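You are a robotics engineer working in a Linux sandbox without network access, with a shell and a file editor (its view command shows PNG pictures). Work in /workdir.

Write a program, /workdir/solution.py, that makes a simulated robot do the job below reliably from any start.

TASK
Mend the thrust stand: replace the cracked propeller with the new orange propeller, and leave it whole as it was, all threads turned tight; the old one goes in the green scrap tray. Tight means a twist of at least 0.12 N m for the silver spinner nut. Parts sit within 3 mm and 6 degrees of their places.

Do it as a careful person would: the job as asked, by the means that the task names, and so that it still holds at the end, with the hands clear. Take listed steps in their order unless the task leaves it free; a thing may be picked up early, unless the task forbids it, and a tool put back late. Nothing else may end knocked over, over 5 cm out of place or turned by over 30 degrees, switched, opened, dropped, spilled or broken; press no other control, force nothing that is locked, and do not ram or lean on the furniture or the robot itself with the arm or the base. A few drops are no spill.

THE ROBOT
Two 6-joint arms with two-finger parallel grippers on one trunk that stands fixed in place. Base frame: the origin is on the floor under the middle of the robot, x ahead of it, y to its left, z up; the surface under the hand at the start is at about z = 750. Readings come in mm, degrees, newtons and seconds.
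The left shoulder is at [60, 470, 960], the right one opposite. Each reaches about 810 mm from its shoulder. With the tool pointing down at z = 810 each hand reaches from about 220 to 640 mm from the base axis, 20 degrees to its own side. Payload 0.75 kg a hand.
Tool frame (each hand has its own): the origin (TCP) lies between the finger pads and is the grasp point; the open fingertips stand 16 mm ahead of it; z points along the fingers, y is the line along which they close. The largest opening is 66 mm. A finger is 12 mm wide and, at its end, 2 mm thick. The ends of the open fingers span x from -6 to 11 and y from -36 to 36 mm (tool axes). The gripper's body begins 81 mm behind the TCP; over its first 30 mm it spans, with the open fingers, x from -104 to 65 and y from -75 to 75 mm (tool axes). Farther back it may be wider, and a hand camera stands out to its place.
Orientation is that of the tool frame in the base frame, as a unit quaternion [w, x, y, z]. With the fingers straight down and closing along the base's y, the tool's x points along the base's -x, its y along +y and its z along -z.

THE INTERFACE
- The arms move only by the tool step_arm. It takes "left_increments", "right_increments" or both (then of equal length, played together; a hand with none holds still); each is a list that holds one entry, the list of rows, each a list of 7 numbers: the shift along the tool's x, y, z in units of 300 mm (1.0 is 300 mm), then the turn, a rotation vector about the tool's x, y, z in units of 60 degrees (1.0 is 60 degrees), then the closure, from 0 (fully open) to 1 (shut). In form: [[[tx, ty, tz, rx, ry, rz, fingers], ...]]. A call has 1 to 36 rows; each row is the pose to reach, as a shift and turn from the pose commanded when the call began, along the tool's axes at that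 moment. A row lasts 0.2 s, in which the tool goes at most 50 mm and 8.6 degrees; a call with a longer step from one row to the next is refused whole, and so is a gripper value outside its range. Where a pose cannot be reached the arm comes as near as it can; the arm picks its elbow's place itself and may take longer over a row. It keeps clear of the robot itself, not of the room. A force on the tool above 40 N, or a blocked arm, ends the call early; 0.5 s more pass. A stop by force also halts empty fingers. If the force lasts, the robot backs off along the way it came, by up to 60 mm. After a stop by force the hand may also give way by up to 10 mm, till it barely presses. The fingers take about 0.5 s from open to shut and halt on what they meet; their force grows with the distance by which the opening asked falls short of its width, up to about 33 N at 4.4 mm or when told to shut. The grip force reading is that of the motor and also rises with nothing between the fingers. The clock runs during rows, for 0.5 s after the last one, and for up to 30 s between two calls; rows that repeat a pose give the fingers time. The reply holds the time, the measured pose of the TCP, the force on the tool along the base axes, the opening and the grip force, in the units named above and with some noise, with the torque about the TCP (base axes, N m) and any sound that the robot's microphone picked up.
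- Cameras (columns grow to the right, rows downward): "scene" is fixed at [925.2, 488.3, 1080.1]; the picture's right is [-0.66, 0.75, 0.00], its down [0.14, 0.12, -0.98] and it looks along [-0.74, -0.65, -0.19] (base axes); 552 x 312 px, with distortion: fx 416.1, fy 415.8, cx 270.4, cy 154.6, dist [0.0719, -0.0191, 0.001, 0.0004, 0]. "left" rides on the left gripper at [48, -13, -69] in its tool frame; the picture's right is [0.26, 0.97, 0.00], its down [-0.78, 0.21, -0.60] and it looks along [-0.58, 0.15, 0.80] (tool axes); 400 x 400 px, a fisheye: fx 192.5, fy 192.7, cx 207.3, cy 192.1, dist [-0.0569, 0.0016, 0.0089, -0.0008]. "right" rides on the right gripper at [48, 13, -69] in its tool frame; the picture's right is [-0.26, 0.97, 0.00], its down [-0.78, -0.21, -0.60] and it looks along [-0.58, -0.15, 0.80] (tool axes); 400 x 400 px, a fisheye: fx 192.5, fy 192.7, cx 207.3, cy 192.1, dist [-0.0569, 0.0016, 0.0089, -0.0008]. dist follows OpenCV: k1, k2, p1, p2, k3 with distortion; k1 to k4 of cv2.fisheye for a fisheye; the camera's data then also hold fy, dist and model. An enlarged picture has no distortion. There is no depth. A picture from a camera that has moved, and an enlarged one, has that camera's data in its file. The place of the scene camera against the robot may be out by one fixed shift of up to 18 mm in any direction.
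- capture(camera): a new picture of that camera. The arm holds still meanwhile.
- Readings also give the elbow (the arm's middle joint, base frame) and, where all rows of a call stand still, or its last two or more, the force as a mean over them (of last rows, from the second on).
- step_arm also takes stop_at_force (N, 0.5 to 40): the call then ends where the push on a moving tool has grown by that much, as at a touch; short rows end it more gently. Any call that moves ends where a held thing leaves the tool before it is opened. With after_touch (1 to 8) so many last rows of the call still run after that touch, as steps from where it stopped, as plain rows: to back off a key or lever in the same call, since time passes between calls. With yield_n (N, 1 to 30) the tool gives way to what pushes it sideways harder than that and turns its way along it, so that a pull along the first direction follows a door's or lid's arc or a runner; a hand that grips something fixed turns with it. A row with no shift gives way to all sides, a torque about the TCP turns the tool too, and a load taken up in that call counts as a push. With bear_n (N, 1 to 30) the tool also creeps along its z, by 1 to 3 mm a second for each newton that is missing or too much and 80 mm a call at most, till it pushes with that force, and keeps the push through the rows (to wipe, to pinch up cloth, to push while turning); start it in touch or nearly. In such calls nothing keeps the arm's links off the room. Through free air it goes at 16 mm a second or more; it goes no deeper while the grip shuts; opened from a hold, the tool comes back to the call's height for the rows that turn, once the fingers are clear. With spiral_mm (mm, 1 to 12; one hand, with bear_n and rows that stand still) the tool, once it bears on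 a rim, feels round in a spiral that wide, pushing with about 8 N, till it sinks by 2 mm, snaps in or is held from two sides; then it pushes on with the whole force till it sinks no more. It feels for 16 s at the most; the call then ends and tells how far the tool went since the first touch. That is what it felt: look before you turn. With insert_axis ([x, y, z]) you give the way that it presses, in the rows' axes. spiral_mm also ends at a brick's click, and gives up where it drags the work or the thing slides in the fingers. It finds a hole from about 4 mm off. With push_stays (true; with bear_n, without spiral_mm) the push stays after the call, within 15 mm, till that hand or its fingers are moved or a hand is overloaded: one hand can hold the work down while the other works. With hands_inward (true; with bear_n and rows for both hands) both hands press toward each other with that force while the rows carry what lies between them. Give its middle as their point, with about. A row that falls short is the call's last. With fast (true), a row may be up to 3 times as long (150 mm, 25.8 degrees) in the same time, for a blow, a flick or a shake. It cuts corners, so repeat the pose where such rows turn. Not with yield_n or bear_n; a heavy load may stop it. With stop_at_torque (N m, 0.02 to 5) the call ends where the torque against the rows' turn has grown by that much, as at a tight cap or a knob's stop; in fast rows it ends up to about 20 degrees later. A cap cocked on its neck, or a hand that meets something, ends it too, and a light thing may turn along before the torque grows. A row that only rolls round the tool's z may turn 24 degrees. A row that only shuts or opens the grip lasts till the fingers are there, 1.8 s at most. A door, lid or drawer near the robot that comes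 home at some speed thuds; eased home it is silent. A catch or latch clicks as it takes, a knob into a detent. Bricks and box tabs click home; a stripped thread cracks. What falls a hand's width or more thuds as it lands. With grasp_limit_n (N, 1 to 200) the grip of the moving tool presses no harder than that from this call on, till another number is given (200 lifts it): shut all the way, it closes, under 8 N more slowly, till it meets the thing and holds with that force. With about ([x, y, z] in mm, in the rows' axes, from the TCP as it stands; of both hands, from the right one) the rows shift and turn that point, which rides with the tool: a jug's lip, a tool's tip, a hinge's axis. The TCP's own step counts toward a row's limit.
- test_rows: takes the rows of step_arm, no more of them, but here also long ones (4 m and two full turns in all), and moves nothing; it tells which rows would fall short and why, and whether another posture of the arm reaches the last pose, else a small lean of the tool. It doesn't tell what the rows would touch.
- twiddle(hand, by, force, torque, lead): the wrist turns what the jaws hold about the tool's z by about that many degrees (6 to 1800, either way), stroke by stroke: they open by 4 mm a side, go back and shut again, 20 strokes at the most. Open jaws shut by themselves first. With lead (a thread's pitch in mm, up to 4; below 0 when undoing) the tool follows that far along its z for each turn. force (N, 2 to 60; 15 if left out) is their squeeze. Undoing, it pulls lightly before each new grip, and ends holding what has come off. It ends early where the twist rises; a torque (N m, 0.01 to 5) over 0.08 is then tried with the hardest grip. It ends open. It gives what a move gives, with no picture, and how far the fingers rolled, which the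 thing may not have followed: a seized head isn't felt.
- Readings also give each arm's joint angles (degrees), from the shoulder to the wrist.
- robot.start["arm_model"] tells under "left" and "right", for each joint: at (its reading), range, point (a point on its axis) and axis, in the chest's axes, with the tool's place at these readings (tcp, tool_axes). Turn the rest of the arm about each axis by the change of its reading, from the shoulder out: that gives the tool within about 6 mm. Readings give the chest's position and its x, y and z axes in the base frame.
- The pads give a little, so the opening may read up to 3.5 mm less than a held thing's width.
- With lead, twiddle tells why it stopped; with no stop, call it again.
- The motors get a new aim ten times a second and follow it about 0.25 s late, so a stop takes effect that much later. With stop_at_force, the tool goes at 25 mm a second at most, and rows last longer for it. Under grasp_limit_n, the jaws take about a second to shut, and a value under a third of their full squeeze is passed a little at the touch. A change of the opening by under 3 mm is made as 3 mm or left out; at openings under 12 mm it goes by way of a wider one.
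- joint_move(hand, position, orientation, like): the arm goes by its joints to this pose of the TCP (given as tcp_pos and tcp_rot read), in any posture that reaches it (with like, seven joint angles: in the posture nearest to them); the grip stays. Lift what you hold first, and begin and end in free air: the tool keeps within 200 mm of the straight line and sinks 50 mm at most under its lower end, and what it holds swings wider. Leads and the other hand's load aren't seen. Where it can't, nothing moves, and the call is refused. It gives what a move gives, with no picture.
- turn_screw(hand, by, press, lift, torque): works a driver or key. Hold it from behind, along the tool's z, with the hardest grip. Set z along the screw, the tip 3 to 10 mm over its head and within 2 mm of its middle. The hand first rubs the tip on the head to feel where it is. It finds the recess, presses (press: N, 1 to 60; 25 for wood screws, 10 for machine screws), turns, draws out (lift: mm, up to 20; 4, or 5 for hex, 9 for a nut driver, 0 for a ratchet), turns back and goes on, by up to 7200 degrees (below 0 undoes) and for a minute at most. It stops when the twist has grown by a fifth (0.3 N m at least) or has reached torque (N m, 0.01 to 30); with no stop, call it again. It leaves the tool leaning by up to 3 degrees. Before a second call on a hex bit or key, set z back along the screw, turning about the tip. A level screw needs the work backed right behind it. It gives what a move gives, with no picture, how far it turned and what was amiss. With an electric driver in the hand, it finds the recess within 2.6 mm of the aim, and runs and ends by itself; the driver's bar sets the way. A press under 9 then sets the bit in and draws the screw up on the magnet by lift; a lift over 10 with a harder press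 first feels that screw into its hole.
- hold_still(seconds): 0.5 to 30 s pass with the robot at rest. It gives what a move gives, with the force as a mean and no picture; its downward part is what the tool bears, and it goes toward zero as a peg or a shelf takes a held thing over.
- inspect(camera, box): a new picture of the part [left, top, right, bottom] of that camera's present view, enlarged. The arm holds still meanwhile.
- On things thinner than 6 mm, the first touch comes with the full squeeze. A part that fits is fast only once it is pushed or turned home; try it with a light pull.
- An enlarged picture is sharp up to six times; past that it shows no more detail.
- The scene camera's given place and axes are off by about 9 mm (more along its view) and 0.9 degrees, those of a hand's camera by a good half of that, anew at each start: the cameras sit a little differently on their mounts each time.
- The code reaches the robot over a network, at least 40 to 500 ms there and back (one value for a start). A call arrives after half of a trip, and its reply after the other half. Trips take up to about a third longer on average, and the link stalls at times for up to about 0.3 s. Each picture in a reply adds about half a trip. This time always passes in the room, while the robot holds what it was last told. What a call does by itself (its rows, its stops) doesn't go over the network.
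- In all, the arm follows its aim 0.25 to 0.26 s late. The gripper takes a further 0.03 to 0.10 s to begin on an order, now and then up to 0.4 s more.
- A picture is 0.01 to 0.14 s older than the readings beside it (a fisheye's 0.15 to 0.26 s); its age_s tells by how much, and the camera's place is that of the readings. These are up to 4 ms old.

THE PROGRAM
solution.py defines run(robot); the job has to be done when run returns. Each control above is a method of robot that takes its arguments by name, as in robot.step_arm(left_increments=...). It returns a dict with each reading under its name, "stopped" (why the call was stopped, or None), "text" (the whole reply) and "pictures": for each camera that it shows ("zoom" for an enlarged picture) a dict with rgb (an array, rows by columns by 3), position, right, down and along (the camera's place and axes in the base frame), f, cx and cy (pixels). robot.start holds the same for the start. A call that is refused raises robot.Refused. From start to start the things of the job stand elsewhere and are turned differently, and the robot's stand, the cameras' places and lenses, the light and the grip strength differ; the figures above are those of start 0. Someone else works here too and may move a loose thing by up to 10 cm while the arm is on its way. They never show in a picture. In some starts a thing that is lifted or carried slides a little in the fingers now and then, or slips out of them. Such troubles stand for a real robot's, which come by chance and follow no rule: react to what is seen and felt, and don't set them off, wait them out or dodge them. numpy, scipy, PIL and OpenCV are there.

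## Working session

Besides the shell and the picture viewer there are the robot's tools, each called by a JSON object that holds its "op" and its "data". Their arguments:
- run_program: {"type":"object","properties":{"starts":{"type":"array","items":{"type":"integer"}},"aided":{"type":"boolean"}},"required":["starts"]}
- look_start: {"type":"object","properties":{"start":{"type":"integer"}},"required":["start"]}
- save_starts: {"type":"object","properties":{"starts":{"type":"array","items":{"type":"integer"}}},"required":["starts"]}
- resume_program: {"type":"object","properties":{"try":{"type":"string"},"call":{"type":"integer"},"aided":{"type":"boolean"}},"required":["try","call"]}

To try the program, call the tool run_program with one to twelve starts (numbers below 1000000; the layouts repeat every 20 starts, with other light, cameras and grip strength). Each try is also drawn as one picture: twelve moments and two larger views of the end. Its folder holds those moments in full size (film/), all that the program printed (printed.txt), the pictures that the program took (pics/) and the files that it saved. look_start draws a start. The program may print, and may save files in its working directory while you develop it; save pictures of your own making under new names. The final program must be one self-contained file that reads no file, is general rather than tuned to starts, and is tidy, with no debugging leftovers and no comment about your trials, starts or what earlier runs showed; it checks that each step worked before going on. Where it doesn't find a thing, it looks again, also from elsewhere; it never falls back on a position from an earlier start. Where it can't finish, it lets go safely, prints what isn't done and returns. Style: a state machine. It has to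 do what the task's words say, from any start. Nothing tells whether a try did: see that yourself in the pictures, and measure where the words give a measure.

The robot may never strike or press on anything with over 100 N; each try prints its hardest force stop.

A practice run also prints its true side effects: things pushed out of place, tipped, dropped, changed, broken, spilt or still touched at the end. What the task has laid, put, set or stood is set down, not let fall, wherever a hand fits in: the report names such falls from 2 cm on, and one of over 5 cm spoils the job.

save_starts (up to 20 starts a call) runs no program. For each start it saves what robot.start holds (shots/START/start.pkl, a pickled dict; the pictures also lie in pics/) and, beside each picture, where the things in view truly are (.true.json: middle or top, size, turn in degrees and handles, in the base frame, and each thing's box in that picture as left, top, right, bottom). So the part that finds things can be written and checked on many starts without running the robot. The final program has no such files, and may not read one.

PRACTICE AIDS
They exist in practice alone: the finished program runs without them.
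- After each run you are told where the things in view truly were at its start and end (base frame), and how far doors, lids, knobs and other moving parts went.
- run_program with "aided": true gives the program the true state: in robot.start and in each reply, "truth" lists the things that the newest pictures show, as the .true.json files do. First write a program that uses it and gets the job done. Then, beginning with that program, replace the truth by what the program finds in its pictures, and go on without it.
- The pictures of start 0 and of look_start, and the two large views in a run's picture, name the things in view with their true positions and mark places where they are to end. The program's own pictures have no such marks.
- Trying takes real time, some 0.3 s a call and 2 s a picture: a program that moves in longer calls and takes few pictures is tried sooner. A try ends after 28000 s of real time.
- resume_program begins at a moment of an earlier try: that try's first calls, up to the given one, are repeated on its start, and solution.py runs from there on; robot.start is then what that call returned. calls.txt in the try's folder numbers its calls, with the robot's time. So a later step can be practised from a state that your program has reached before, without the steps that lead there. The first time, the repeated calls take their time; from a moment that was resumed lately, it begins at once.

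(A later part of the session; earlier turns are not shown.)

```bash
cd /workdir; ls; cat build.sh; wc -l src/*; cat src/a_geom.py src/b_view.py
```

```text
an1.py
an10.py
an11.py
an12.py
an13.py
an2.py
an3.py
an4.py
an5.py
an6.py
an7.py
an8.py
an9.py
build.sh
lib0.py
mont.py
pics
runs
shots
solution.py
src
start0
survey.py
t1.py
tmp
tools.py
vis0.py
#!/bin/bash
cd /workdir/src; cat a_geom.py b_view.py c_shapes.py c2_find.py d_arm.py e_bench.py f_job.py "$@" dev.py > ../solution.py; cd ..; python3 -c "import solution"
  108 src/a_geom.py
  243 src/b_view.py
  107 src/c2_find.py
  142 src/c_shapes.py
  239 src/d_arm.py
   36 src/dev.py
  200 src/e_bench.py
  358 src/f_job.py
   24 src/x0.py
   27 src/x1.py
   51 src/x2.py
   21 src/x3.py
 1556 total
"""Mend the thrust stand: swap the cracked propeller for the new one.

Lengths are in mm and angles in degrees. Poses are 4 x 4 matrices. The arms'
readings are off by some millimetres and degrees, so each arm corrects them from
what its hand camera sees: first its own fingers, then the stand, whose shape is
fitted to the edges in the picture. The job itself is the state machine in Job.
"""
import cv2
import numpy as np
from scipy.optimize import least_squares
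from scipy.spatial.transform import Rotation

X, Y, Z = np.eye(3)


class Mishap(Exception):
    """A step did not work, but may if it is begun again."""


# ---------------------------------------------------------------- geometry

def frame(rotation=None, position=(0, 0, 0)):
    pose = np.eye(4)
    pose[:3, 3] = position
    if rotation is not None:
        pose[:3, :3] = rotation
    return pose


def shift(x=0.0, y=0.0, z=0.0):
    return frame(None, (x, y, z))


def turn(vector):
    """The pose that turns by a rotation vector."""
    return frame(Rotation.from_rotvec(vector, degrees=True).as_matrix())


def twist(six):
    """The pose made of a shift and a rotation vector."""
    return shift(*six[:3]) @ turn(six[3:])


def turn_of(pose):
    return Rotation.from_matrix(pose[:3, :3]).as_rotvec(degrees=True)


def untwist(pose):
    return np.r_[pose[:3, 3], turn_of(pose)]


def inverse(pose):
    return frame(pose[:3, :3].T, -pose[:3, :3].T @ pose[:3, 3])


def apply(pose, points):
    return np.asarray(points, float) @ pose[:3, :3].T + pose[:3, 3]


def difference(goal, pose):
    """The shift and the turn from pose to goal, along their common axes."""
    return np.r_[goal[:3, 3] - pose[:3, 3], turn_of(goal @ inverse(pose))]


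def displaced(pose, six):
    """The pose shifted, and turned about its own origin, along the outer axes."""
    return frame(turn(six[3:])[:3, :3] @ pose[:3, :3], pose[:3, 3] + six[:3])


def length(vector):
    return np.linalg.norm(vector, axis=-1)


def unit(vector):
    vector = np.asarray(vector, float)
    return vector / np.maximum(length(vector), 1e-9)[..., None]


def heading(vector):
    return np.degrees(np.arctan2(vector[1], vector[0]))


def wrapped(angle, period=360.0):
    return (angle + period / 2) % period - period / 2


def lean_of(axis):
    """How far an axis leans from the vertical."""
    return np.degrees(np.arccos(np.clip(axis[2], -1, 1)))


def from_axes(columns, position):
    return frame(Rotation.from_matrix(np.array(columns, float).T).as_matrix(), position)


def grid(radius, step):
    steps = np.arange(-(radius // step), radius // step + 1) * step
    return np.stack(np.meshgrid(steps, steps), -1).reshape(-1, 2)


def ramp(value, low, high):
    return np.clip((value - low) / (high - low), 0, 1)


def jacobian(function, at, step=1e-2):
    value = function(at)
    return value, np.array([(function(at + step * e) - value) / step for e in np.eye(len(at))]).T


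# ---------------------------------------------------------------- pictures

class View:
    """A picture, its lens and the camera's pose."""

    def __init__(self, picture):
        self.rgb = np.asarray(picture["rgb"], np.float32)
        self.size = np.array(self.rgb.shape[1::-1])
        self.focal = np.array([picture["f"], picture.get("fy", picture["f"])])
        self.centre = np.array([picture["cx"], picture["cy"]])
        self.lens = picture.get("model")
        self.dist = np.array(picture.get("dist", np.zeros(5)), float)
        self.pose = from_axes([picture[k] for k in ("right", "down", "along")], picture["position"])
        self.screens = []

    def project(self, points):
        """The pixels of points that are given in the camera's frame."""
        points = np.asarray(points, float)
        flat, depth, k = points[..., :2], points[..., 2], self.dist
        if self.lens == "fisheye":
            angle = np.arctan2(length(flat), depth)
            flat = unit(flat) * (angle * np.polyval([*k[::-1], 1], angle ** 2))[..., None]
        else:
            flat = flat / np.maximum(depth, 1e-3)[..., None]
            r2 = np.minimum(length(flat) ** 2, 2)
            flat = flat * np.polyval([k[4], k[1], k[0], 1], r2)[..., None]
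        return self.centre + self.focal * flat

    def pixels(self, points):
        return self.project(apply(inverse(self.pose), points))

    def rays(self, pixels):
        """The directions in which these pixels look, in the camera's frame."""
        pixels = np.asarray(pixels, float).reshape(-1, 1, 2)
        flat = (pixels - self.centre) / self.focal
        if self.lens == "fisheye":
            angles = np.linspace(0, 1.5, 200)
            angle = np.interp(length(flat), angles * np.polyval([*self.dist[::-1], 1], angles ** 2), angles)
            return np.c_[unit(flat[:, 0]) * np.sin(angle), np.cos(angle)]
        flat = cv2.undistortPoints(flat, np.eye(3), self.dist)
        return unit(np.c_[flat[:, 0], np.ones(len(flat))])

    def on_level(self, pixels, z):
        """Where the pixels' rays meet the level z."""
        rays = self.rays(pixels) @ self.pose[:3, :3].T
        return self.pose[:3, 3] + rays * ((z - self.pose[2, 3]) / np.minimum(rays[:, 2:], -1e-3))

    def shows(self, points):
        """Which points (camera's frame) lie in the picture and behind no screen."""
        pixels = self.project(points)
        seen = (pixels > 2).all(-1) & (pixels < self.size - 3).all(-1) & (points[..., 2] > 0.25 * length(points))
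        for screen in self.screens:
            seen &= ~screen(points)
        return seen

    def sample(self, image, pixels):
        maps = np.moveaxis(np.clip(pixels, -1e4, 1e4), -1, 0).astype(np.float32, order="C")
        return cv2.remap(image, maps[0], maps[1], cv2.INTER_LINEAR, borderMode=cv2.BORDER_REPLICATE)


# ---------------------------------------------------------------- fitting shapes to edges
# An outline is an array with a row for each point on a shape's edges: the point,
# the edge's direction, the outward direction, and a tint: the mix of red, green
# and blue that rises outward across the edge (all zero if it may go either way).

ANY = (0, 0, 0)
DARK = (0.58, 0.58, 0.58)
BLUISH = (0.95, 0.2, -0.25)
BLUE = (0.8, 0, -0.6)
ORANGE = (-0.6, 0.25, 0.75)
GREEN = (0.6, -0.5, 0.6)


def edge(points, along, outward, tint=ANY):
    return np.hstack(np.broadcast_arrays(points, unit(along), unit(outward), np.array(tint, float)))


def line(start, end, outward, tint, count):
    start, end = np.array(start, float), np.array(end, float)
    return edge(np.linspace(start, end, count + 2)[1:-1], end - start, outward, tint)


def circle(radius, z, tint=ANY, count=48):
    angles = np.linspace(0, 2 * np.pi, count, endpoint=False)
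    outward = np.c_[np.cos(angles), np.sin(angles), 0 * angles]
    return edge(radius * outward + z * Z, np.cross(Z, outward), outward, tint)


def arc(eye, radius, z, near, tint=ANY, count=48):
    """The part of an upright cylinder's rim that faces the eye, or the rest of it."""
    rim = circle(radius, z, tint, count)
    return rim[(rim[:, 6:9] @ eye > radius) == near]


def flanks(eye, radius, foot, top, tint=ANY):
    """The two straight sides of an upright cylinder's silhouette."""
    away = length(eye[:2])
    if away <= radius * 1.05:
        return np.zeros((0, 12))
    sides = [turn(Z * (heading(eye) + sign * np.degrees(np.arccos(radius / away))))[:3, 0] for sign in (-1, 1)]
    return np.vstack([line(radius * s + foot * Z, radius * s + top * Z, s, tint, int(top - foot) // 3 + 1)
                      for s in sides])


def drum(eye, radius, foot, top, tint=ANY, count=48):
    """The silhouette of an upright cylinder, seen from above."""
    return np.vstack([arc(eye, radius, top, False, tint, count), arc(eye, radius, foot, True, tint, count),
                      flanks(eye, radius, foot, top, tint)])


def slab(eye, half, foot, top, rounding, tint, count=24, corner=0.0, mirrors=0.35):
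    """The level edges in the silhouette of a box with rounded edges, seen from above.

    A side face that is seen at a grazing angle mirrors the bench, so its edge is left out.
    """
    edges = []
    for out, along, reach, span in ((X, Y, half[0], half[1]), (Y, X, half[1], half[0])):
        for sign in (-1, 1):
            grazing = (sign * out @ eye - reach) / (eye[2] - top)
            below = grazing > 0.015
            if below and grazing < mirrors:
                continue
            middle = sign * out * (reach - rounding) + Z * (foot + rounding if below else top - rounding)
            normal = unit(np.cross(along, middle - eye))
            normal *= np.sign(sign * normal @ out)
            ends = [middle + rounding * normal + end * (span - rounding - corner) * along for end in (-1, 1)]
            edges.append(line(*ends, normal, tint, count))
    return np.vstack(edges)


def behind_drums(eye, points, drums):
    """Which points are hidden by upright cylinders (radius, foot, top) on the z axis."""
    sight = eye - points
    closest = -(points[:, :2] * sight[:, :2]).sum(1) / np.maximum(length(sight[:, :2]) ** 2, 1e-9)
    hidden = np.zeros(len(points), bool)
    for radius, foot, top in drums:
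        low, high = (np.clip((z - points[:, 2]) / sight[:, 2], 0, 1) for z in (foot, top))
        nearest = points[:, :2] + np.clip(closest, low, high)[:, None] * sight[:, :2]
        hidden |= (high > low + 1e-6) & (length(nearest) < radius - 0.15)
    return hidden


def edge_pixels(view, pose, outline):
    """The pixels of an outline, and its tangents and outward normals in the picture."""
    pixels, ahead, outside = (view.project(apply(pose, outline[:, :3] + step))
                              for step in (0, 0.2 * outline[:, 3:6], 0.2 * outline[:, 6:9]))
    tangents = unit(ahead - pixels)
    normals = tangents[:, ::-1] * (1, -1)
    return pixels, tangents, normals * np.sign(((outside - pixels) * normals).sum(1))[:, None]


def contrast(slopes, tints):
    """How strongly colour slopes (points x samples x 3) look like the expected edges."""
    signed = np.einsum("psc,pc->ps", slopes, tints)
    return np.where(tints.any(1)[:, None], signed, length(slopes))


def find_edges(view, pose, outline, reach):
    """The picture's edges within reach pixels of an outline: places, normals and weights."""
    pixels, tangents, normals = edge_pixels(view, pose, outline)
    offsets = np.arange(-reach - 2.5, reach + 2.6, 0.5)
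    across = pixels[:, None] + offsets[:, None] * normals[:, None]
    colours = sum(view.sample(view.rgb, across + k * tangents[:, None]) for k in (-1, 0, 1)) / 3
    strength = contrast(colours[:, 4:] - colours[:, :-4] + colours[:, 3:-1] - colours[:, 1:-3], outline[:, 9:])
    before, middle, after, offsets = strength[:, :-2], strength[:, 1:-1], strength[:, 2:], offsets[3:-3]
    peaks = np.where((middle >= before) & (middle > after) & (middle > 8), middle, 0)
    best = np.arange(len(pixels)), np.argmax(peaks * np.exp(-(offsets / reach) ** 2), axis=1)
    bend = np.minimum(before[best] - 2 * middle[best] + after[best], -1e-6)
    offset = offsets[best[1]] + np.clip(0.25 * (before[best] - after[best]) / bend, -0.5, 0.5)
    return pixels + offset[:, None] * normals, normals, np.minimum(peaks[best] / 35, 1)


def visible_outline(view, pose, shape):
    outline = shape(inverse(pose)[:3, 3])
    return outline[view.shows(apply(pose, outline[:, :3]))] if len(outline) else outline


def fit(view, pose, shape, leeway, reaches=(6, 4, 3, 2, 2), expected=None):
    """Refine a shape's pose in the camera's frame.

    shape(eye) gives the outline as seen from a place in the shape's frame. leeway is
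    how far the pose may well lie from the expected one, along and about its own axes.
    Gives the pose, and the share and the number of the outline's points that lie on an edge.
    """
    expected = pose if expected is None else expected
    state = untwist(inverse(expected) @ pose)
    on_edge = np.zeros(1, bool)
    for reach in reaches:
        outline = visible_outline(view, expected @ twist(state), shape)
        if len(outline) < 8:
            return pose, 0.0, 0
        found, normals, weights = find_edges(view, expected @ twist(state), outline, reach)
        stiffness = (0.25 * reach / np.asarray(leeway, float)) ** 2

        def misses(six):
            return ((view.project(apply(expected @ twist(six), outline[:, :3])) - found) * normals).sum(1)

        miss, slope = jacobian(misses, state)
        for _ in range(5):
            trust = weights / (1 + (miss / (0.3 * reach)) ** 2) ** 2
            step = -np.linalg.solve(slope.T @ (slope * trust[:, None]) + np.diag(stiffness),
                                    slope.T @ (trust * miss) + stiffness * state)
            state, miss = state + step, miss + slope @ step
        on_edge = (np.abs(miss) < 1) & (weights > 0)
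    return expected @ twist(state), on_edge.mean(), int(on_edge.sum())


def edge_scores(view, outline, pixels, normals, blur):
    """How well an outline lies on edges at each of several placings (points x placings x 2)."""
    smooth = cv2.GaussianBlur(np.log(view.rgb + 25), (0, 0), 0.8 * blur)
    across = sum(view.sample(cv2.Sobel(smooth, -1, *order) * blur / 8, pixels) * normals[:, k, None, None]
                 for k, order in enumerate(((1, 0), (0, 1))))
    return np.clip(contrast(across, outline[:, 9:]), -0.03, 0.12).mean(0)


def search(view, poses, shape, radius, step):
    """The best of several poses (camera's frame), each slid over the picture by up to radius pixels."""
    slides = grid(radius, step)
    best = (-np.inf, poses[0], None, None)
    for pose in poses:
        outline = visible_outline(view, pose, shape)
        if len(outline) < 8:
            continue
        pixels, _, normals = edge_pixels(view, pose, outline)
        scores = edge_scores(view, outline, pixels[:, None] + slides, normals, step)
        if scores.max() > best[0]:
            best = (scores.max(), pose, outline[:, :3], pixels + slides[scores.argmax()])
    _, pose, points, pixels = best
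    if points is None:
        return pose
    moved = least_squares(lambda s: (view.project(apply(pose, points) + s) - pixels).ravel(), np.zeros(3)).x
    return shift(*moved) @ pose


def pick(view, pose, changes, shape, blur):
    """The best of several small changes to a pose, given in the shape's frame."""
    outline = visible_outline(view, pose, shape)
    if len(outline) < 8:
        return pose
    pixels = view.project(np.stack([apply(pose @ change, outline[:, :3]) for change in changes], 1))
    return pose @ changes[edge_scores(view, outline, pixels, edge_pixels(view, pose, outline)[2], blur).argmax()]
```

```bash
cd /workdir; cat src/c_shapes.py src/c2_find.py src/d_arm.py
```

```text
# ---------------------------------------------------------------- the shapes of the things
# A part's frame lies in the middle of its underside. The stand's lies on the bench under
# the shaft, with the long side of its plate along y. A propeller's blades lie along its x.

BENCH_Z = 750.0
PLATE_HALF, PLATE_TOP = (55.0, 65.0), 19.6
SHAFT_RADIUS, SHAFT_TOP = 2.5, 111.0
SEAT = {"propeller": 85.0, "washer": 94.0, "nut": 103.0}
RADIUS = {"propeller": 9.0, "washer": 11.0, "nut": 11.6}
HEIGHT = {"propeller": 9.0, "washer": 9.0, "nut": 28.0}
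BORE_RADIUS = 2.75
KNURL_FOOT, KNURL_TOP = 3.3, 14.1
DOME = np.array([(10.4, 14.1), (9.0, 20.0), (5.2, 25.4), (0.0, 28.0)])
BLADE_SPAN = 89.0
PEG_SEAT = 18.0
TRUNK_FRONT = 150.0
TRAY_HALF, TRAY_RIM, TRAY_FLOOR = (105.0, 45.0), 22.0, 4.0
TIP_Z, TIP_X, TIP_HALF = 16.0, 2.55, 5.0
BODIES = {"propeller": [(9, 0, 9)], "washer": [(11, 0, 9)],
          "nut": [(11.6, KNURL_FOOT, KNURL_TOP), (10, KNURL_TOP, 19), (8.3, 19, 23), (5.5, 23, 27)]}


def finger_corners(opening, side, rise):
    """The corners of a finger's silhouette, up to some mm above its tip."""
    outer = np.array([TIP_X + TIP_HALF, side * (opening / 2 + 1.66), TIP_Z])
    front = np.array([TIP_X + TIP_HALF, side * opening / 2, TIP_Z])
    back = np.array([TIP_X - TIP_HALF, side * opening / 2, TIP_Z])
    return (outer + rise * np.array([0.196, side * 0.436, -1]), outer, front, back,
            back + rise * np.array([-0.341, side * 0.091, -1]))


def fingers_outline(opening):
    edges = []
    for side in (-1, 1):
        outer_end, outer, front, back, back_end = finger_corners(opening, side, 23)
        edges += [line(outer, outer_end, (1, side / 2, 0.5), DARK, 14),
                  line(back, back_end, (-1, -side, 0), DARK, 14),
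                  line(back + X / 2, front - X / 2, (0, -side, 0.3), DARK, 8)]
    return np.vstack(edges)


def fingers_screen(mount, opening):
    """Tells which points in the camera's frame have a finger before or just beside them."""
    hulls = []
    for side in (-1, 1):
        corners = apply(inverse(mount), finger_corners(opening, side, 62))
        hulls.append(cv2.convexHull((corners[:, :2] / corners[:, 2:]).astype(np.float32))[:, 0])

    def screen(points):
        flat = points[:, :2] / np.maximum(points[:, 2:], 1e-3)
        hidden = np.zeros(len(points), bool)
        for hull in hulls:
            inward = unit(np.roll(hull, -1, 0) - hull)[:, ::-1] * (-1, 1)
            hidden |= (((flat[:, None] - hull) * inward).sum(-1) > -0.008).all(1)
        return hidden
    return screen


def behind_part(eye, points, kind, margin=0.0):
    """Which points are hidden by a part; all is in the part's frame."""
    hidden = behind_drums(eye, points, [(r + margin, foot, top) for r, foot, top in BODIES[kind]])
    if kind == "propeller":
        sight = eye - points
        crossing = np.abs(points + sight * (4.5 - points[:, 2:]) / sight[:, 2:])
        width = np.interp(crossing[:, 0], (7, 10, 30, 50, 89, 93), (0, 5, 11, 12, 7, 0))
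        hidden |= (crossing[:, 1] < width) & (points[:, 2] < 4)
    return hidden


def part_screen(pose, kind):
    """Tells which points are hidden by a part at this pose; all is in the camera's frame."""
    to_part = inverse(pose)
    return lambda points: behind_part(to_part[:3, 3], apply(to_part, points), kind, 0.8)


def plate_outline(eye, mirrors=0.0):
    return slab(eye, PLATE_HALF, 3.0, PLATE_TOP, 1.6, BLUISH, mirrors=mirrors)


def placed(pose, outline):
    """An outline carried into the frame in which its shape has this pose."""
    rotation = pose[:3, :3].T
    return np.c_[apply(pose, outline[:, :3]), outline[:, 3:6] @ rotation, outline[:, 6:9] @ rotation, outline[:, 9:]]


def dome_outline(eye):
    """The silhouette of the nut's dome: it is that of the rings in its profile."""
    rings = np.vstack([circle(radius, z, ANY, 40) for radius, z in DOME[:-1]] + [circle(0.3, DOME[-1, 1], ANY, 4)])
    sight = turn(Z * heading(eye)) @ turn(Y * lean_of(unit(eye - KNURL_TOP * Z)))
    flat = apply(inverse(sight), rings[:, :3] - eye)
    corners = rings[cv2.convexHull((flat[:, :2] / flat[:, 2:]).astype(np.float32), returnPoints=False)[:, 0], :3]
    sides = np.roll(corners, -1, 0) - corners
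    return np.vstack([line(corner, corner + side, corner - KNURL_TOP * Z, ANY, int(length(side) // 1.5) + 1)
                      for corner, side in zip(corners, sides)])


def nut_outline(eye):
    radius = RADIUS["nut"]
    knurl = np.vstack([drum(eye, radius, KNURL_FOOT, KNURL_TOP), arc(eye, radius, KNURL_TOP, True)])
    return np.vstack([knurl[~behind_drums(eye, knurl[:, :3], BODIES["nut"][1:])], dome_outline(eye)])


def ring_outline(eye, kind, tint):
    radius, height = RADIUS[kind], HEIGHT[kind]
    return np.vstack([drum(eye, radius, 0, height, tint), arc(eye, radius, height, True),
                      circle(BORE_RADIUS, height, ANY, 16)])


def washer_outline(eye):
    return ring_outline(eye, "washer", ANY)


def hub_outline(eye):
    hub = ring_outline(eye, "propeller", ANY)
    return hub[(hub[:, 2] == HEIGHT["propeller"]) | (np.abs(hub[:, 1]) > 5)]


def tray_outline(eye):
    return slab(eye, TRAY_HALF, 0.0, TRAY_RIM, 0.5, GREEN, corner=6.0, mirrors=0.0)


OUTLINES = {"nut": nut_outline, "washer": washer_outline, "propeller": hub_outline}


def stand_shape(stack):
    """The stand's shape with these parts on its shaft (kind: pose in the stand's frame)."""
    motor = [(18.85, 47.6, 52.1), (13.8, 58.1, 80.5), (8.0, 80.5, 85.0), (SHAFT_RADIUS, 85.0, SHAFT_TOP)]

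    def shape(eye):
        edges = [plate_outline(eye, 0.35), arc(eye, 18.85, 52.1, False, np.negative(BLUE)),
                 arc(eye, 18.85, 47.6, True, np.negative(BLUE)), drum(eye, 13.8, 58.1, 80.5, DARK),
                 drum(eye, 8.0, 81.0, 85.0, np.negative(DARK), 32),
                 flanks(eye, SHAFT_RADIUS, 95.0, SHAFT_TOP - 1), arc(eye, SHAFT_RADIUS, SHAFT_TOP - 1, False, ANY, 16)]
        edges += [placed(pose, OUTLINES[kind](apply(inverse(pose), eye))) for kind, pose in stack.items()
                  if kind != "nut"]
        outline = np.vstack(edges)
        hidden = behind_drums(eye, outline[:, :3], motor)
        for kind, pose in stack.items():
            hidden |= behind_part(apply(inverse(pose), eye), apply(inverse(pose), outline[:, :3]), kind)
        return outline[~hidden]
    return shape


# ---------------------------------------------------------------- finding things from afar
# A picture is laid flat on the level of a thing's top and searched for its plan by colour.

def orangeness(red, green, blue):
    return ramp(red - green, 0.22, 0.4) * ramp(green - blue, 0.15, 0.35)


def greenness(red, green, blue):
    return ramp(green - np.maximum(red, blue), 0.1, 0.3)


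def slatiness(red, green, blue):
    return ramp(blue - red, 0.17, 0.37) * ramp(blue - green, 0.05, 0.18)


def blueness(red, green, blue):
    return ramp(blue - red, 0.55, 0.9) * ramp(blue - green, 0.25, 0.5)


def roughness(red, green, blue):
    """Fine detail that runs every way, as on the nut but not at a shadow's edge."""
    fine = cv2.GaussianBlur(green, (0, 0), 0.8) - cv2.GaussianBlur(green, (0, 0), 2.0)
    slopes = np.gradient(fine)
    xx, xy, yy = (cv2.GaussianBlur(slopes[i] * slopes[j], (0, 0), 2.5) for i, j in ((0, 0), (0, 1), (1, 1)))
    weakest = np.sqrt(np.maximum(xx + yy - np.hypot(xx - yy, 2 * xy), 0) / 2)
    return ramp(weakest / np.median(weakest[weakest > 0]), 2, 6)


def box_plan(half):
    return lambda x, y: np.maximum(np.abs(x) - half[0], np.abs(y) - half[1])


def disc_plan(radius):
    return lambda x, y: np.hypot(x, y) - radius


def blades_plan(x, y):
    return np.maximum(np.abs(y) - np.interp(np.abs(x), (0, 14, 45, 89), (9, 5, 9, 4)), np.abs(x) - BLADE_SPAN)


def square(radius, step):
    """The points of a level square, as rows by columns by 3."""
    steps = np.arange(-(radius // step), radius // step + 1) * step
    return np.stack(np.broadcast_arrays(steps[:, None], steps, 0.0), -1)


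def lay_flat(view, points):
    """The picture's colours (as logarithms) at a square of points, and which of the points it shows."""
    local = apply(inverse(view.pose), points)
    colours = view.sample(cv2.GaussianBlur(view.rgb, (0, 0), 0.7), view.project(local))
    seen = view.shows(local.reshape(-1, 3)).reshape(points.shape[:2]) & (local[..., 2] > 0.42 * length(local))
    return np.moveaxis(np.log(colours + 8), -1, 0), seen


# For each kind of thing: its colour, its plan (how far a point lies outside it), its radius,
# the height at which that plan lies, and the score from which a match counts.
LOOKS = {"stand": (slatiness, box_plan(PLATE_HALF), 85, PLATE_TOP, 0.1),
         "tray": (greenness, box_plan(TRAY_HALF), 115, 16, 0.3),
         "propeller": (orangeness, blades_plan, BLADE_SPAN, 4.5, 0.25),
         "washer": (blueness, disc_plan(11), 11, 7, 0.3),
         "nut": (roughness, disc_plan(12), 12, 12, 0.3)}


def match(view, kind, middle, radius, shunned=()):
    """The level pose, within radius of middle, in which a thing best fits the picture, and its score.

    shunned lists other things of the same colour, as (place, distance to keep from it).
    """
    colour, plan, size, height, needed = LOOKS[kind]
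    step, band = (3.0, 14.0) if size > 20 else (1.0, 6.0)
    points = middle + square(radius + size, step)
    colours, seen = lay_flat(view, points + height * Z)
    image = (colour(*colours) * seen).astype(np.float32)
    allowed = length(points - middle) <= radius
    for place, distance in shunned:
        allowed &= length(points[..., :2] - place[:2]) > distance
    best = (None, needed)
    for yaw in np.arange(-90, 90, 3 if size > 20 else 180):
        outside = plan(*np.moveaxis(apply(turn(Z * -yaw), square(size + band, step)), -1, 0)[:2])
        inner, outer = ramp(-outside, -step / 2, step / 2), (outside > step / 2) & (outside < band)
        kernel = (inner / inner.sum() - outer / outer.sum()).astype(np.float32)
        scores = cv2.filter2D(image, -1, kernel, borderType=cv2.BORDER_CONSTANT) * allowed
        if scores.max() > best[1]:
            best = (shift(*points.reshape(-1, 3)[scores.argmax()]) @ turn(Z * yaw), scores.max())
    note("match", kind, None if best[0] is None else untwist(best[0]), best[1])
    return best


def along_blades(view, pose):
    """A propeller's pose, turned about its hub onto the blades in the picture."""
    points = square(BLADE_SPAN, 1.0)
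    x, y = points[..., 0], points[..., 1]
    for _ in range(3):
        colours, seen = lay_flat(view, apply(pose, points + 4.5 * Z))
        weights = orangeness(*colours) * (seen & seen[:, ::-1] & (np.abs(x) > 25) & (np.abs(y) < 0.2 * np.abs(x) + 12))
        pose = pose @ turn(Z * np.degrees((weights * x * y).sum() / max((weights * x * x).sum(), 1e5)))
    return pose


def clutter(view, point, radius=30):
    """The sharpest change of colour, per mm, on the bench round a point."""
    colours, seen = lay_flat(view, point + square(radius, 1.0))
    slopes = length(np.stack(np.gradient(colours, axis=(1, 2)), -1)).max(0)
    seen = cv2.erode(seen.astype(np.uint8), np.ones((7, 7), np.uint8)) > 0
    return np.percentile(slopes[seen], 99) if seen.mean() > 0.3 else 0.0

# ---------------------------------------------------------------- an arm

DOWN = frame(np.diag([-1.0, 1.0, -1.0]))
FULL_OPENING = 66.0


class Chain:
    """An arm's kinematics, as its readings go."""

    def __init__(self, start, side):
        model = start["arm_model"][side]
        self.used = [i for i, axis in enumerate(model["axis"]) if any(axis)]
        chest = from_axes(start["chest axes"], start["chest position"])
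        self.zero = np.array(model["at"])[self.used]
        self.limits = np.array(model["range"])[self.used]
        self.points = apply(chest, model["point"])[self.used]
        self.axes = unit(np.array(model["axis"])[self.used]) @ chest[:3, :3].T
        self.tool = chest @ from_axes(model["tool_axes"], model["tcp"])
        shoulder, elbow, _, wrist = self.points[1:5]
        self.shoulder = shoulder
        self.stretch = length(elbow - shoulder) + length(wrist - elbow)
        self.wrist = apply(inverse(self.tool), wrist)

    def forward(self, angles):
        """The tool's pose, and how it shifts and turns for a degree at each joint."""
        turns = Rotation.from_rotvec(self.axes * (angles - self.zero)[:, None], degrees=True).as_matrix()
        pose, axes, points = np.eye(4), [], []
        for rotation, axis, point in zip(turns, self.axes, self.points):
            axes.append(pose[:3, :3] @ axis)
            points.append(apply(pose, point))
            pose = pose @ frame(rotation, point - rotation @ point)
        pose = pose @ self.tool
        return pose, np.c_[np.radians(np.cross(axes, pose[:3, 3] - points)), axes].T

    def solve(self, goal, angles):
        """The joint angles that come nearest to a pose."""
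        scale = np.array([1, 1, 1, 10, 10, 10])
        for _ in range(60):
            pose, slope = self.forward(angles)
            slope, miss = slope * scale[:, None], difference(goal, pose) * scale
            step = np.linalg.solve(slope.T @ slope + 0.01 * np.eye(6), slope.T @ miss)
            before, angles = angles, np.clip(angles + step * min(1, 15 / max(np.abs(step).max(), 1e-9)),
                                             *self.limits.T)
            if np.abs(angles - before).max() < 1e-3:
                break
        return angles


class Arm:
    """Moves one hand to true poses, and takes its pictures."""

    DEAD_BAND = np.array([0.45, 1.4, 0.5, 0.3, 0.2, 0.5])
    ERROR_SIZE = np.array([0.6, 0.6, 0.6, 2.0, 2.0, 2.0, 5.0, 5.0, 5.0, 1.0])

    def __init__(self, robot, side):
        self.robot, self.side = robot, side
        self.outward = 1 if side == "left" else -1
        self.chain = Chain(robot.start, side)
        self.read(robot.start)
        self.aim = self.reading
        self.bias = np.zeros(6)
        self.closure = 1 - self.opening / FULL_OPENING
        self.given_mount = inverse(self.reading) @ View(robot.start["pictures"][side]).pose
        self.mount = self.given_mount
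        self.errors = np.zeros(10)
        self.held = None
        self.oriented = False

    # What the readings mean

    def read(self, reply):
        w, *xyz = reply[self.side + "_tcp_rot"]
        self.reading = frame(Rotation.from_quat([*xyz, w]).as_matrix(), reply[self.side + "_tcp_pos"])
        self.angles = self.chain.solve(self.reading, np.array(reply[self.side + "_joint angles"])[self.chain.used])
        self.opening = reply[self.side + "_opening"]
        self.force = np.array(reply[self.side + "_force"])
        self.torque = reply[self.side + "_torque"] @ self.reading[:3, 2]
        return reply

    def corrected(self, reading, errors):
        """The true pose for a reading, if the joints and the arm's footing are off by these errors."""
        angles = self.chain.solve(reading, self.angles)
        bent = self.chain.forward(angles + errors[:6])[0] @ inverse(self.chain.forward(angles)[0]) @ reading
        return displaced(bent, np.r_[errors[6:9], 0, 0, errors[9]])

    @property
    def pose(self):
        return self.corrected(self.reading, self.errors)

    def reading_for(self, goal):
        reading = goal
        for _ in range(4):
            reading = displaced(reading, difference(goal, self.corrected(reading, self.errors)))
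        return reading

    def learn(self, view, camera):
        """Change the errors as little as will explain this true pose of the camera."""
        for _ in range(3):
            miss, slope = jacobian(lambda e: difference(self.corrected(view.reading, e) @ self.mount, camera),
                                   self.errors)
            self.errors = self.errors - self.ERROR_SIZE * np.linalg.lstsq(slope * self.ERROR_SIZE, miss, rcond=None)[0]
        view.pose = camera

    def reach_test(self):
        """A quick function that tells how much farther than a true pose the arm could reach."""
        wrist, chain = self.chain.wrist, self.chain
        shoulder = chain.shoulder + apply(self.pose, wrist) - apply(self.reading, wrist)
        return lambda goal: chain.stretch - length(apply(goal, wrist) - shoulder)

    # Pictures

    def place_view(self, picture):
        view = View(picture)
        view.reading = view.pose @ inverse(self.given_mount)
        view.pose = self.corrected(view.reading, self.errors) @ self.mount
        view.screens = [fingers_screen(self.mount, self.opening)]
        if self.held:
            view.screens.append(part_screen(inverse(self.mount) @ self.held.pose, self.held.kind))
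        return view

    def look(self, points=None, margin=8):
        """A new picture: the whole view, or enlarged to just hold these points."""
        if points is None:
            return self.place_view(self.robot.capture(camera=self.side)["pictures"][self.side])
        whole = View(self.robot.start["pictures"][self.side])
        pixels = whole.project(apply(inverse(self.pose @ self.mount), points))
        half = np.clip(np.ptp(pixels, axis=0).max() / 2 + margin, 34, 110)
        middle = np.clip((pixels.min(0) + pixels.max(0)) / 2, half + 1, whole.size - half - 1)
        box = [int(round(v)) for v in (*(middle - half), *(middle + half))]
        return self.place_view(self.robot.inspect(camera=self.side, box=box)["pictures"]["zoom"])

    def calibrate(self):
        """Find how the camera sits on the hand, from the open fingers in its picture."""
        outline = fingers_outline(self.opening)
        view = self.look(apply(self.pose, fingers_outline(self.opening)[:, :3] * (1, 0.8, 0) + TIP_Z * Z), 32)
        view.screens = []
        given = inverse(self.given_mount)
        rough = search(view, [shift(z=z) @ given for z in range(-14, 15, 2)], lambda eye: outline, 54, 3)
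        pose, share, count = fit(view, rough, lambda eye: outline, (8, 8, 8, 0.3, 0.3, 0.3))
        note("calibrate", self.side, share, count, untwist(self.given_mount) - untwist(inverse(pose)))
        if share < 0.8 or count < 40:
            return False
        self.mount = inverse(pose)
        return True

    # Motion
    # A joint only moves once its command is half a dead band beyond it, plus a bias that
    # comes from gravity. The bias is followed while the hand moves freely.

    def play(self, aims, free=True, **options):
        """Send the commanded pose through these aims (as read), one to a row."""
        steps = np.array([untwist(inverse(self.aim) @ aim) for aim in aims])
        steps[:, 5] = np.unwrap(steps[:, 5], period=360)
        rows = [[*(step / (300, 300, 300, 60, 60, 60)).tolist(), float(self.closure)] for step in steps]
        reply = self.read(self.robot.step_arm(**{self.side + "_increments": [rows]}, **options))
        self.aim = aims[-1]
        if reply["stopped"] or "out of reach" in reply["text"]:
            self.aim, free = self.reading, True
        if free:
            lead = self.lead()
            self.bias = np.clip(self.bias, lead - self.DEAD_BAND / 2, lead + self.DEAD_BAND / 2)
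        return reply["stopped"]

    def lead(self):
        """How far each joint's command is ahead of the joint."""
        return self.chain.solve(self.aim, self.angles) - self.angles

    def aim_for(self, goal, way=None):
        """The command that brings the tool to a pose (as read); way is the turn that each joint is making."""
        angles = self.chain.solve(goal, self.angles)
        way = angles - self.angles if way is None else way
        resting = np.clip(self.lead() - self.bias, -self.DEAD_BAND / 2, self.DEAD_BAND / 2)
        lead = resting + (np.sign(way) * self.DEAD_BAND / 2 - resting) * ramp(np.abs(way), 0.03, 0.1)
        return self.chain.forward(angles + self.bias + lead)[0]

    def move(self, *goals, pace=30.0, free=True):
        """Go along straight lines through these true poses, by pace mm a row."""
        readings = [self.reading_for(goal) for goal in goals]
        aims, here = [], self.aim
        for target in readings[:-1] + [self.aim_for(readings[-1])]:
            way = difference(target, here)
            count = int(max(length(way[:3]) / pace, length(way[3:]) / 7.5)) + 1
            aims += [displaced(here, way * k / count) for k in range(1, count + 1)] + [target]
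            here = target
        for first in range(0, len(aims), 36):
            stopped = self.play(aims[first:first + 36], free)
            if stopped:
                raise Mishap(f"the {self.side} arm was stopped: {stopped}")

    def miss(self, goal):
        """The way from the fingertips to where they would be at this pose."""
        return difference(goal @ shift(z=TIP_Z), self.pose @ shift(z=TIP_Z))

    def settle(self, goal, sideways=1.0, upright=1.0, tries=12):
        """Correct in small steps until the fingertips are that near to their place."""
        for _ in range(tries):
            miss = self.miss(goal)
            note("  settle", miss)
            if length(miss[:2]) < sideways and abs(miss[2]) < upright and length(miss[3:]) < 1.2:
                return True
            self.move(goal, pace=10.0)
        return False

    def creep(self, rise, step=2.0, give=4.0):
        """Go straight up or down in small steps. Tells whether nothing held the hand back by more than give."""
        start = self.pose
        way = self.chain.solve(self.reading_for(shift(z=rise) @ start), self.angles) - self.angles
        way = np.where(np.abs(way) > 0.01 * abs(rise), np.sign(way), 0)
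        count = int(np.ceil(abs(rise) / step))
        for k in range(1, count + 1):
            goal = shift(z=rise * k / count) @ start
            stopped = self.play([self.aim_for(self.reading_for(goal), way)] * 2, free=False)
            note("  creep", rise * k / count, self.miss(goal)[:3], self.force)
            if stopped:
                raise Mishap(f"the {self.side} arm was stopped: {stopped}")
            if self.miss(goal)[2] * np.sign(rise) > give:
                self.relax()
                return False
        return True

    def relax(self):
        """Stop pushing on what the hand touches."""
        self.play([self.aim_for(self.reading)] * 2, free=False)

    def roll_room(self, sign):
        """How far the wrist can still roll that way about the tool's z."""
        sense = np.sign(self.chain.axes[-1] @ self.chain.tool[:3, 2])
        return self.chain.limits[-1, 1] - 10 - sign * sense * self.angles[-1]

    def roll(self, by, advance=0.0, pace=22.0, **options):
        """Roll about the tool's z and advance along it, by pace degrees a row. Tells why it stopped, if it did."""
        count = int(abs(by) / pace) + 1
        shares = [*(np.arange(1, count + 1) / count), 1]
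        return self.play([self.aim @ twist(np.array([0, 0, advance, 0, 0, by]) * s) for s in shares], False, **options)

    def set_fingers(self, opening, **options):
        self.closure = float(np.clip(1 - opening / FULL_OPENING, 0, 1))
        self.play([self.aim] * 3, False, **options)
```

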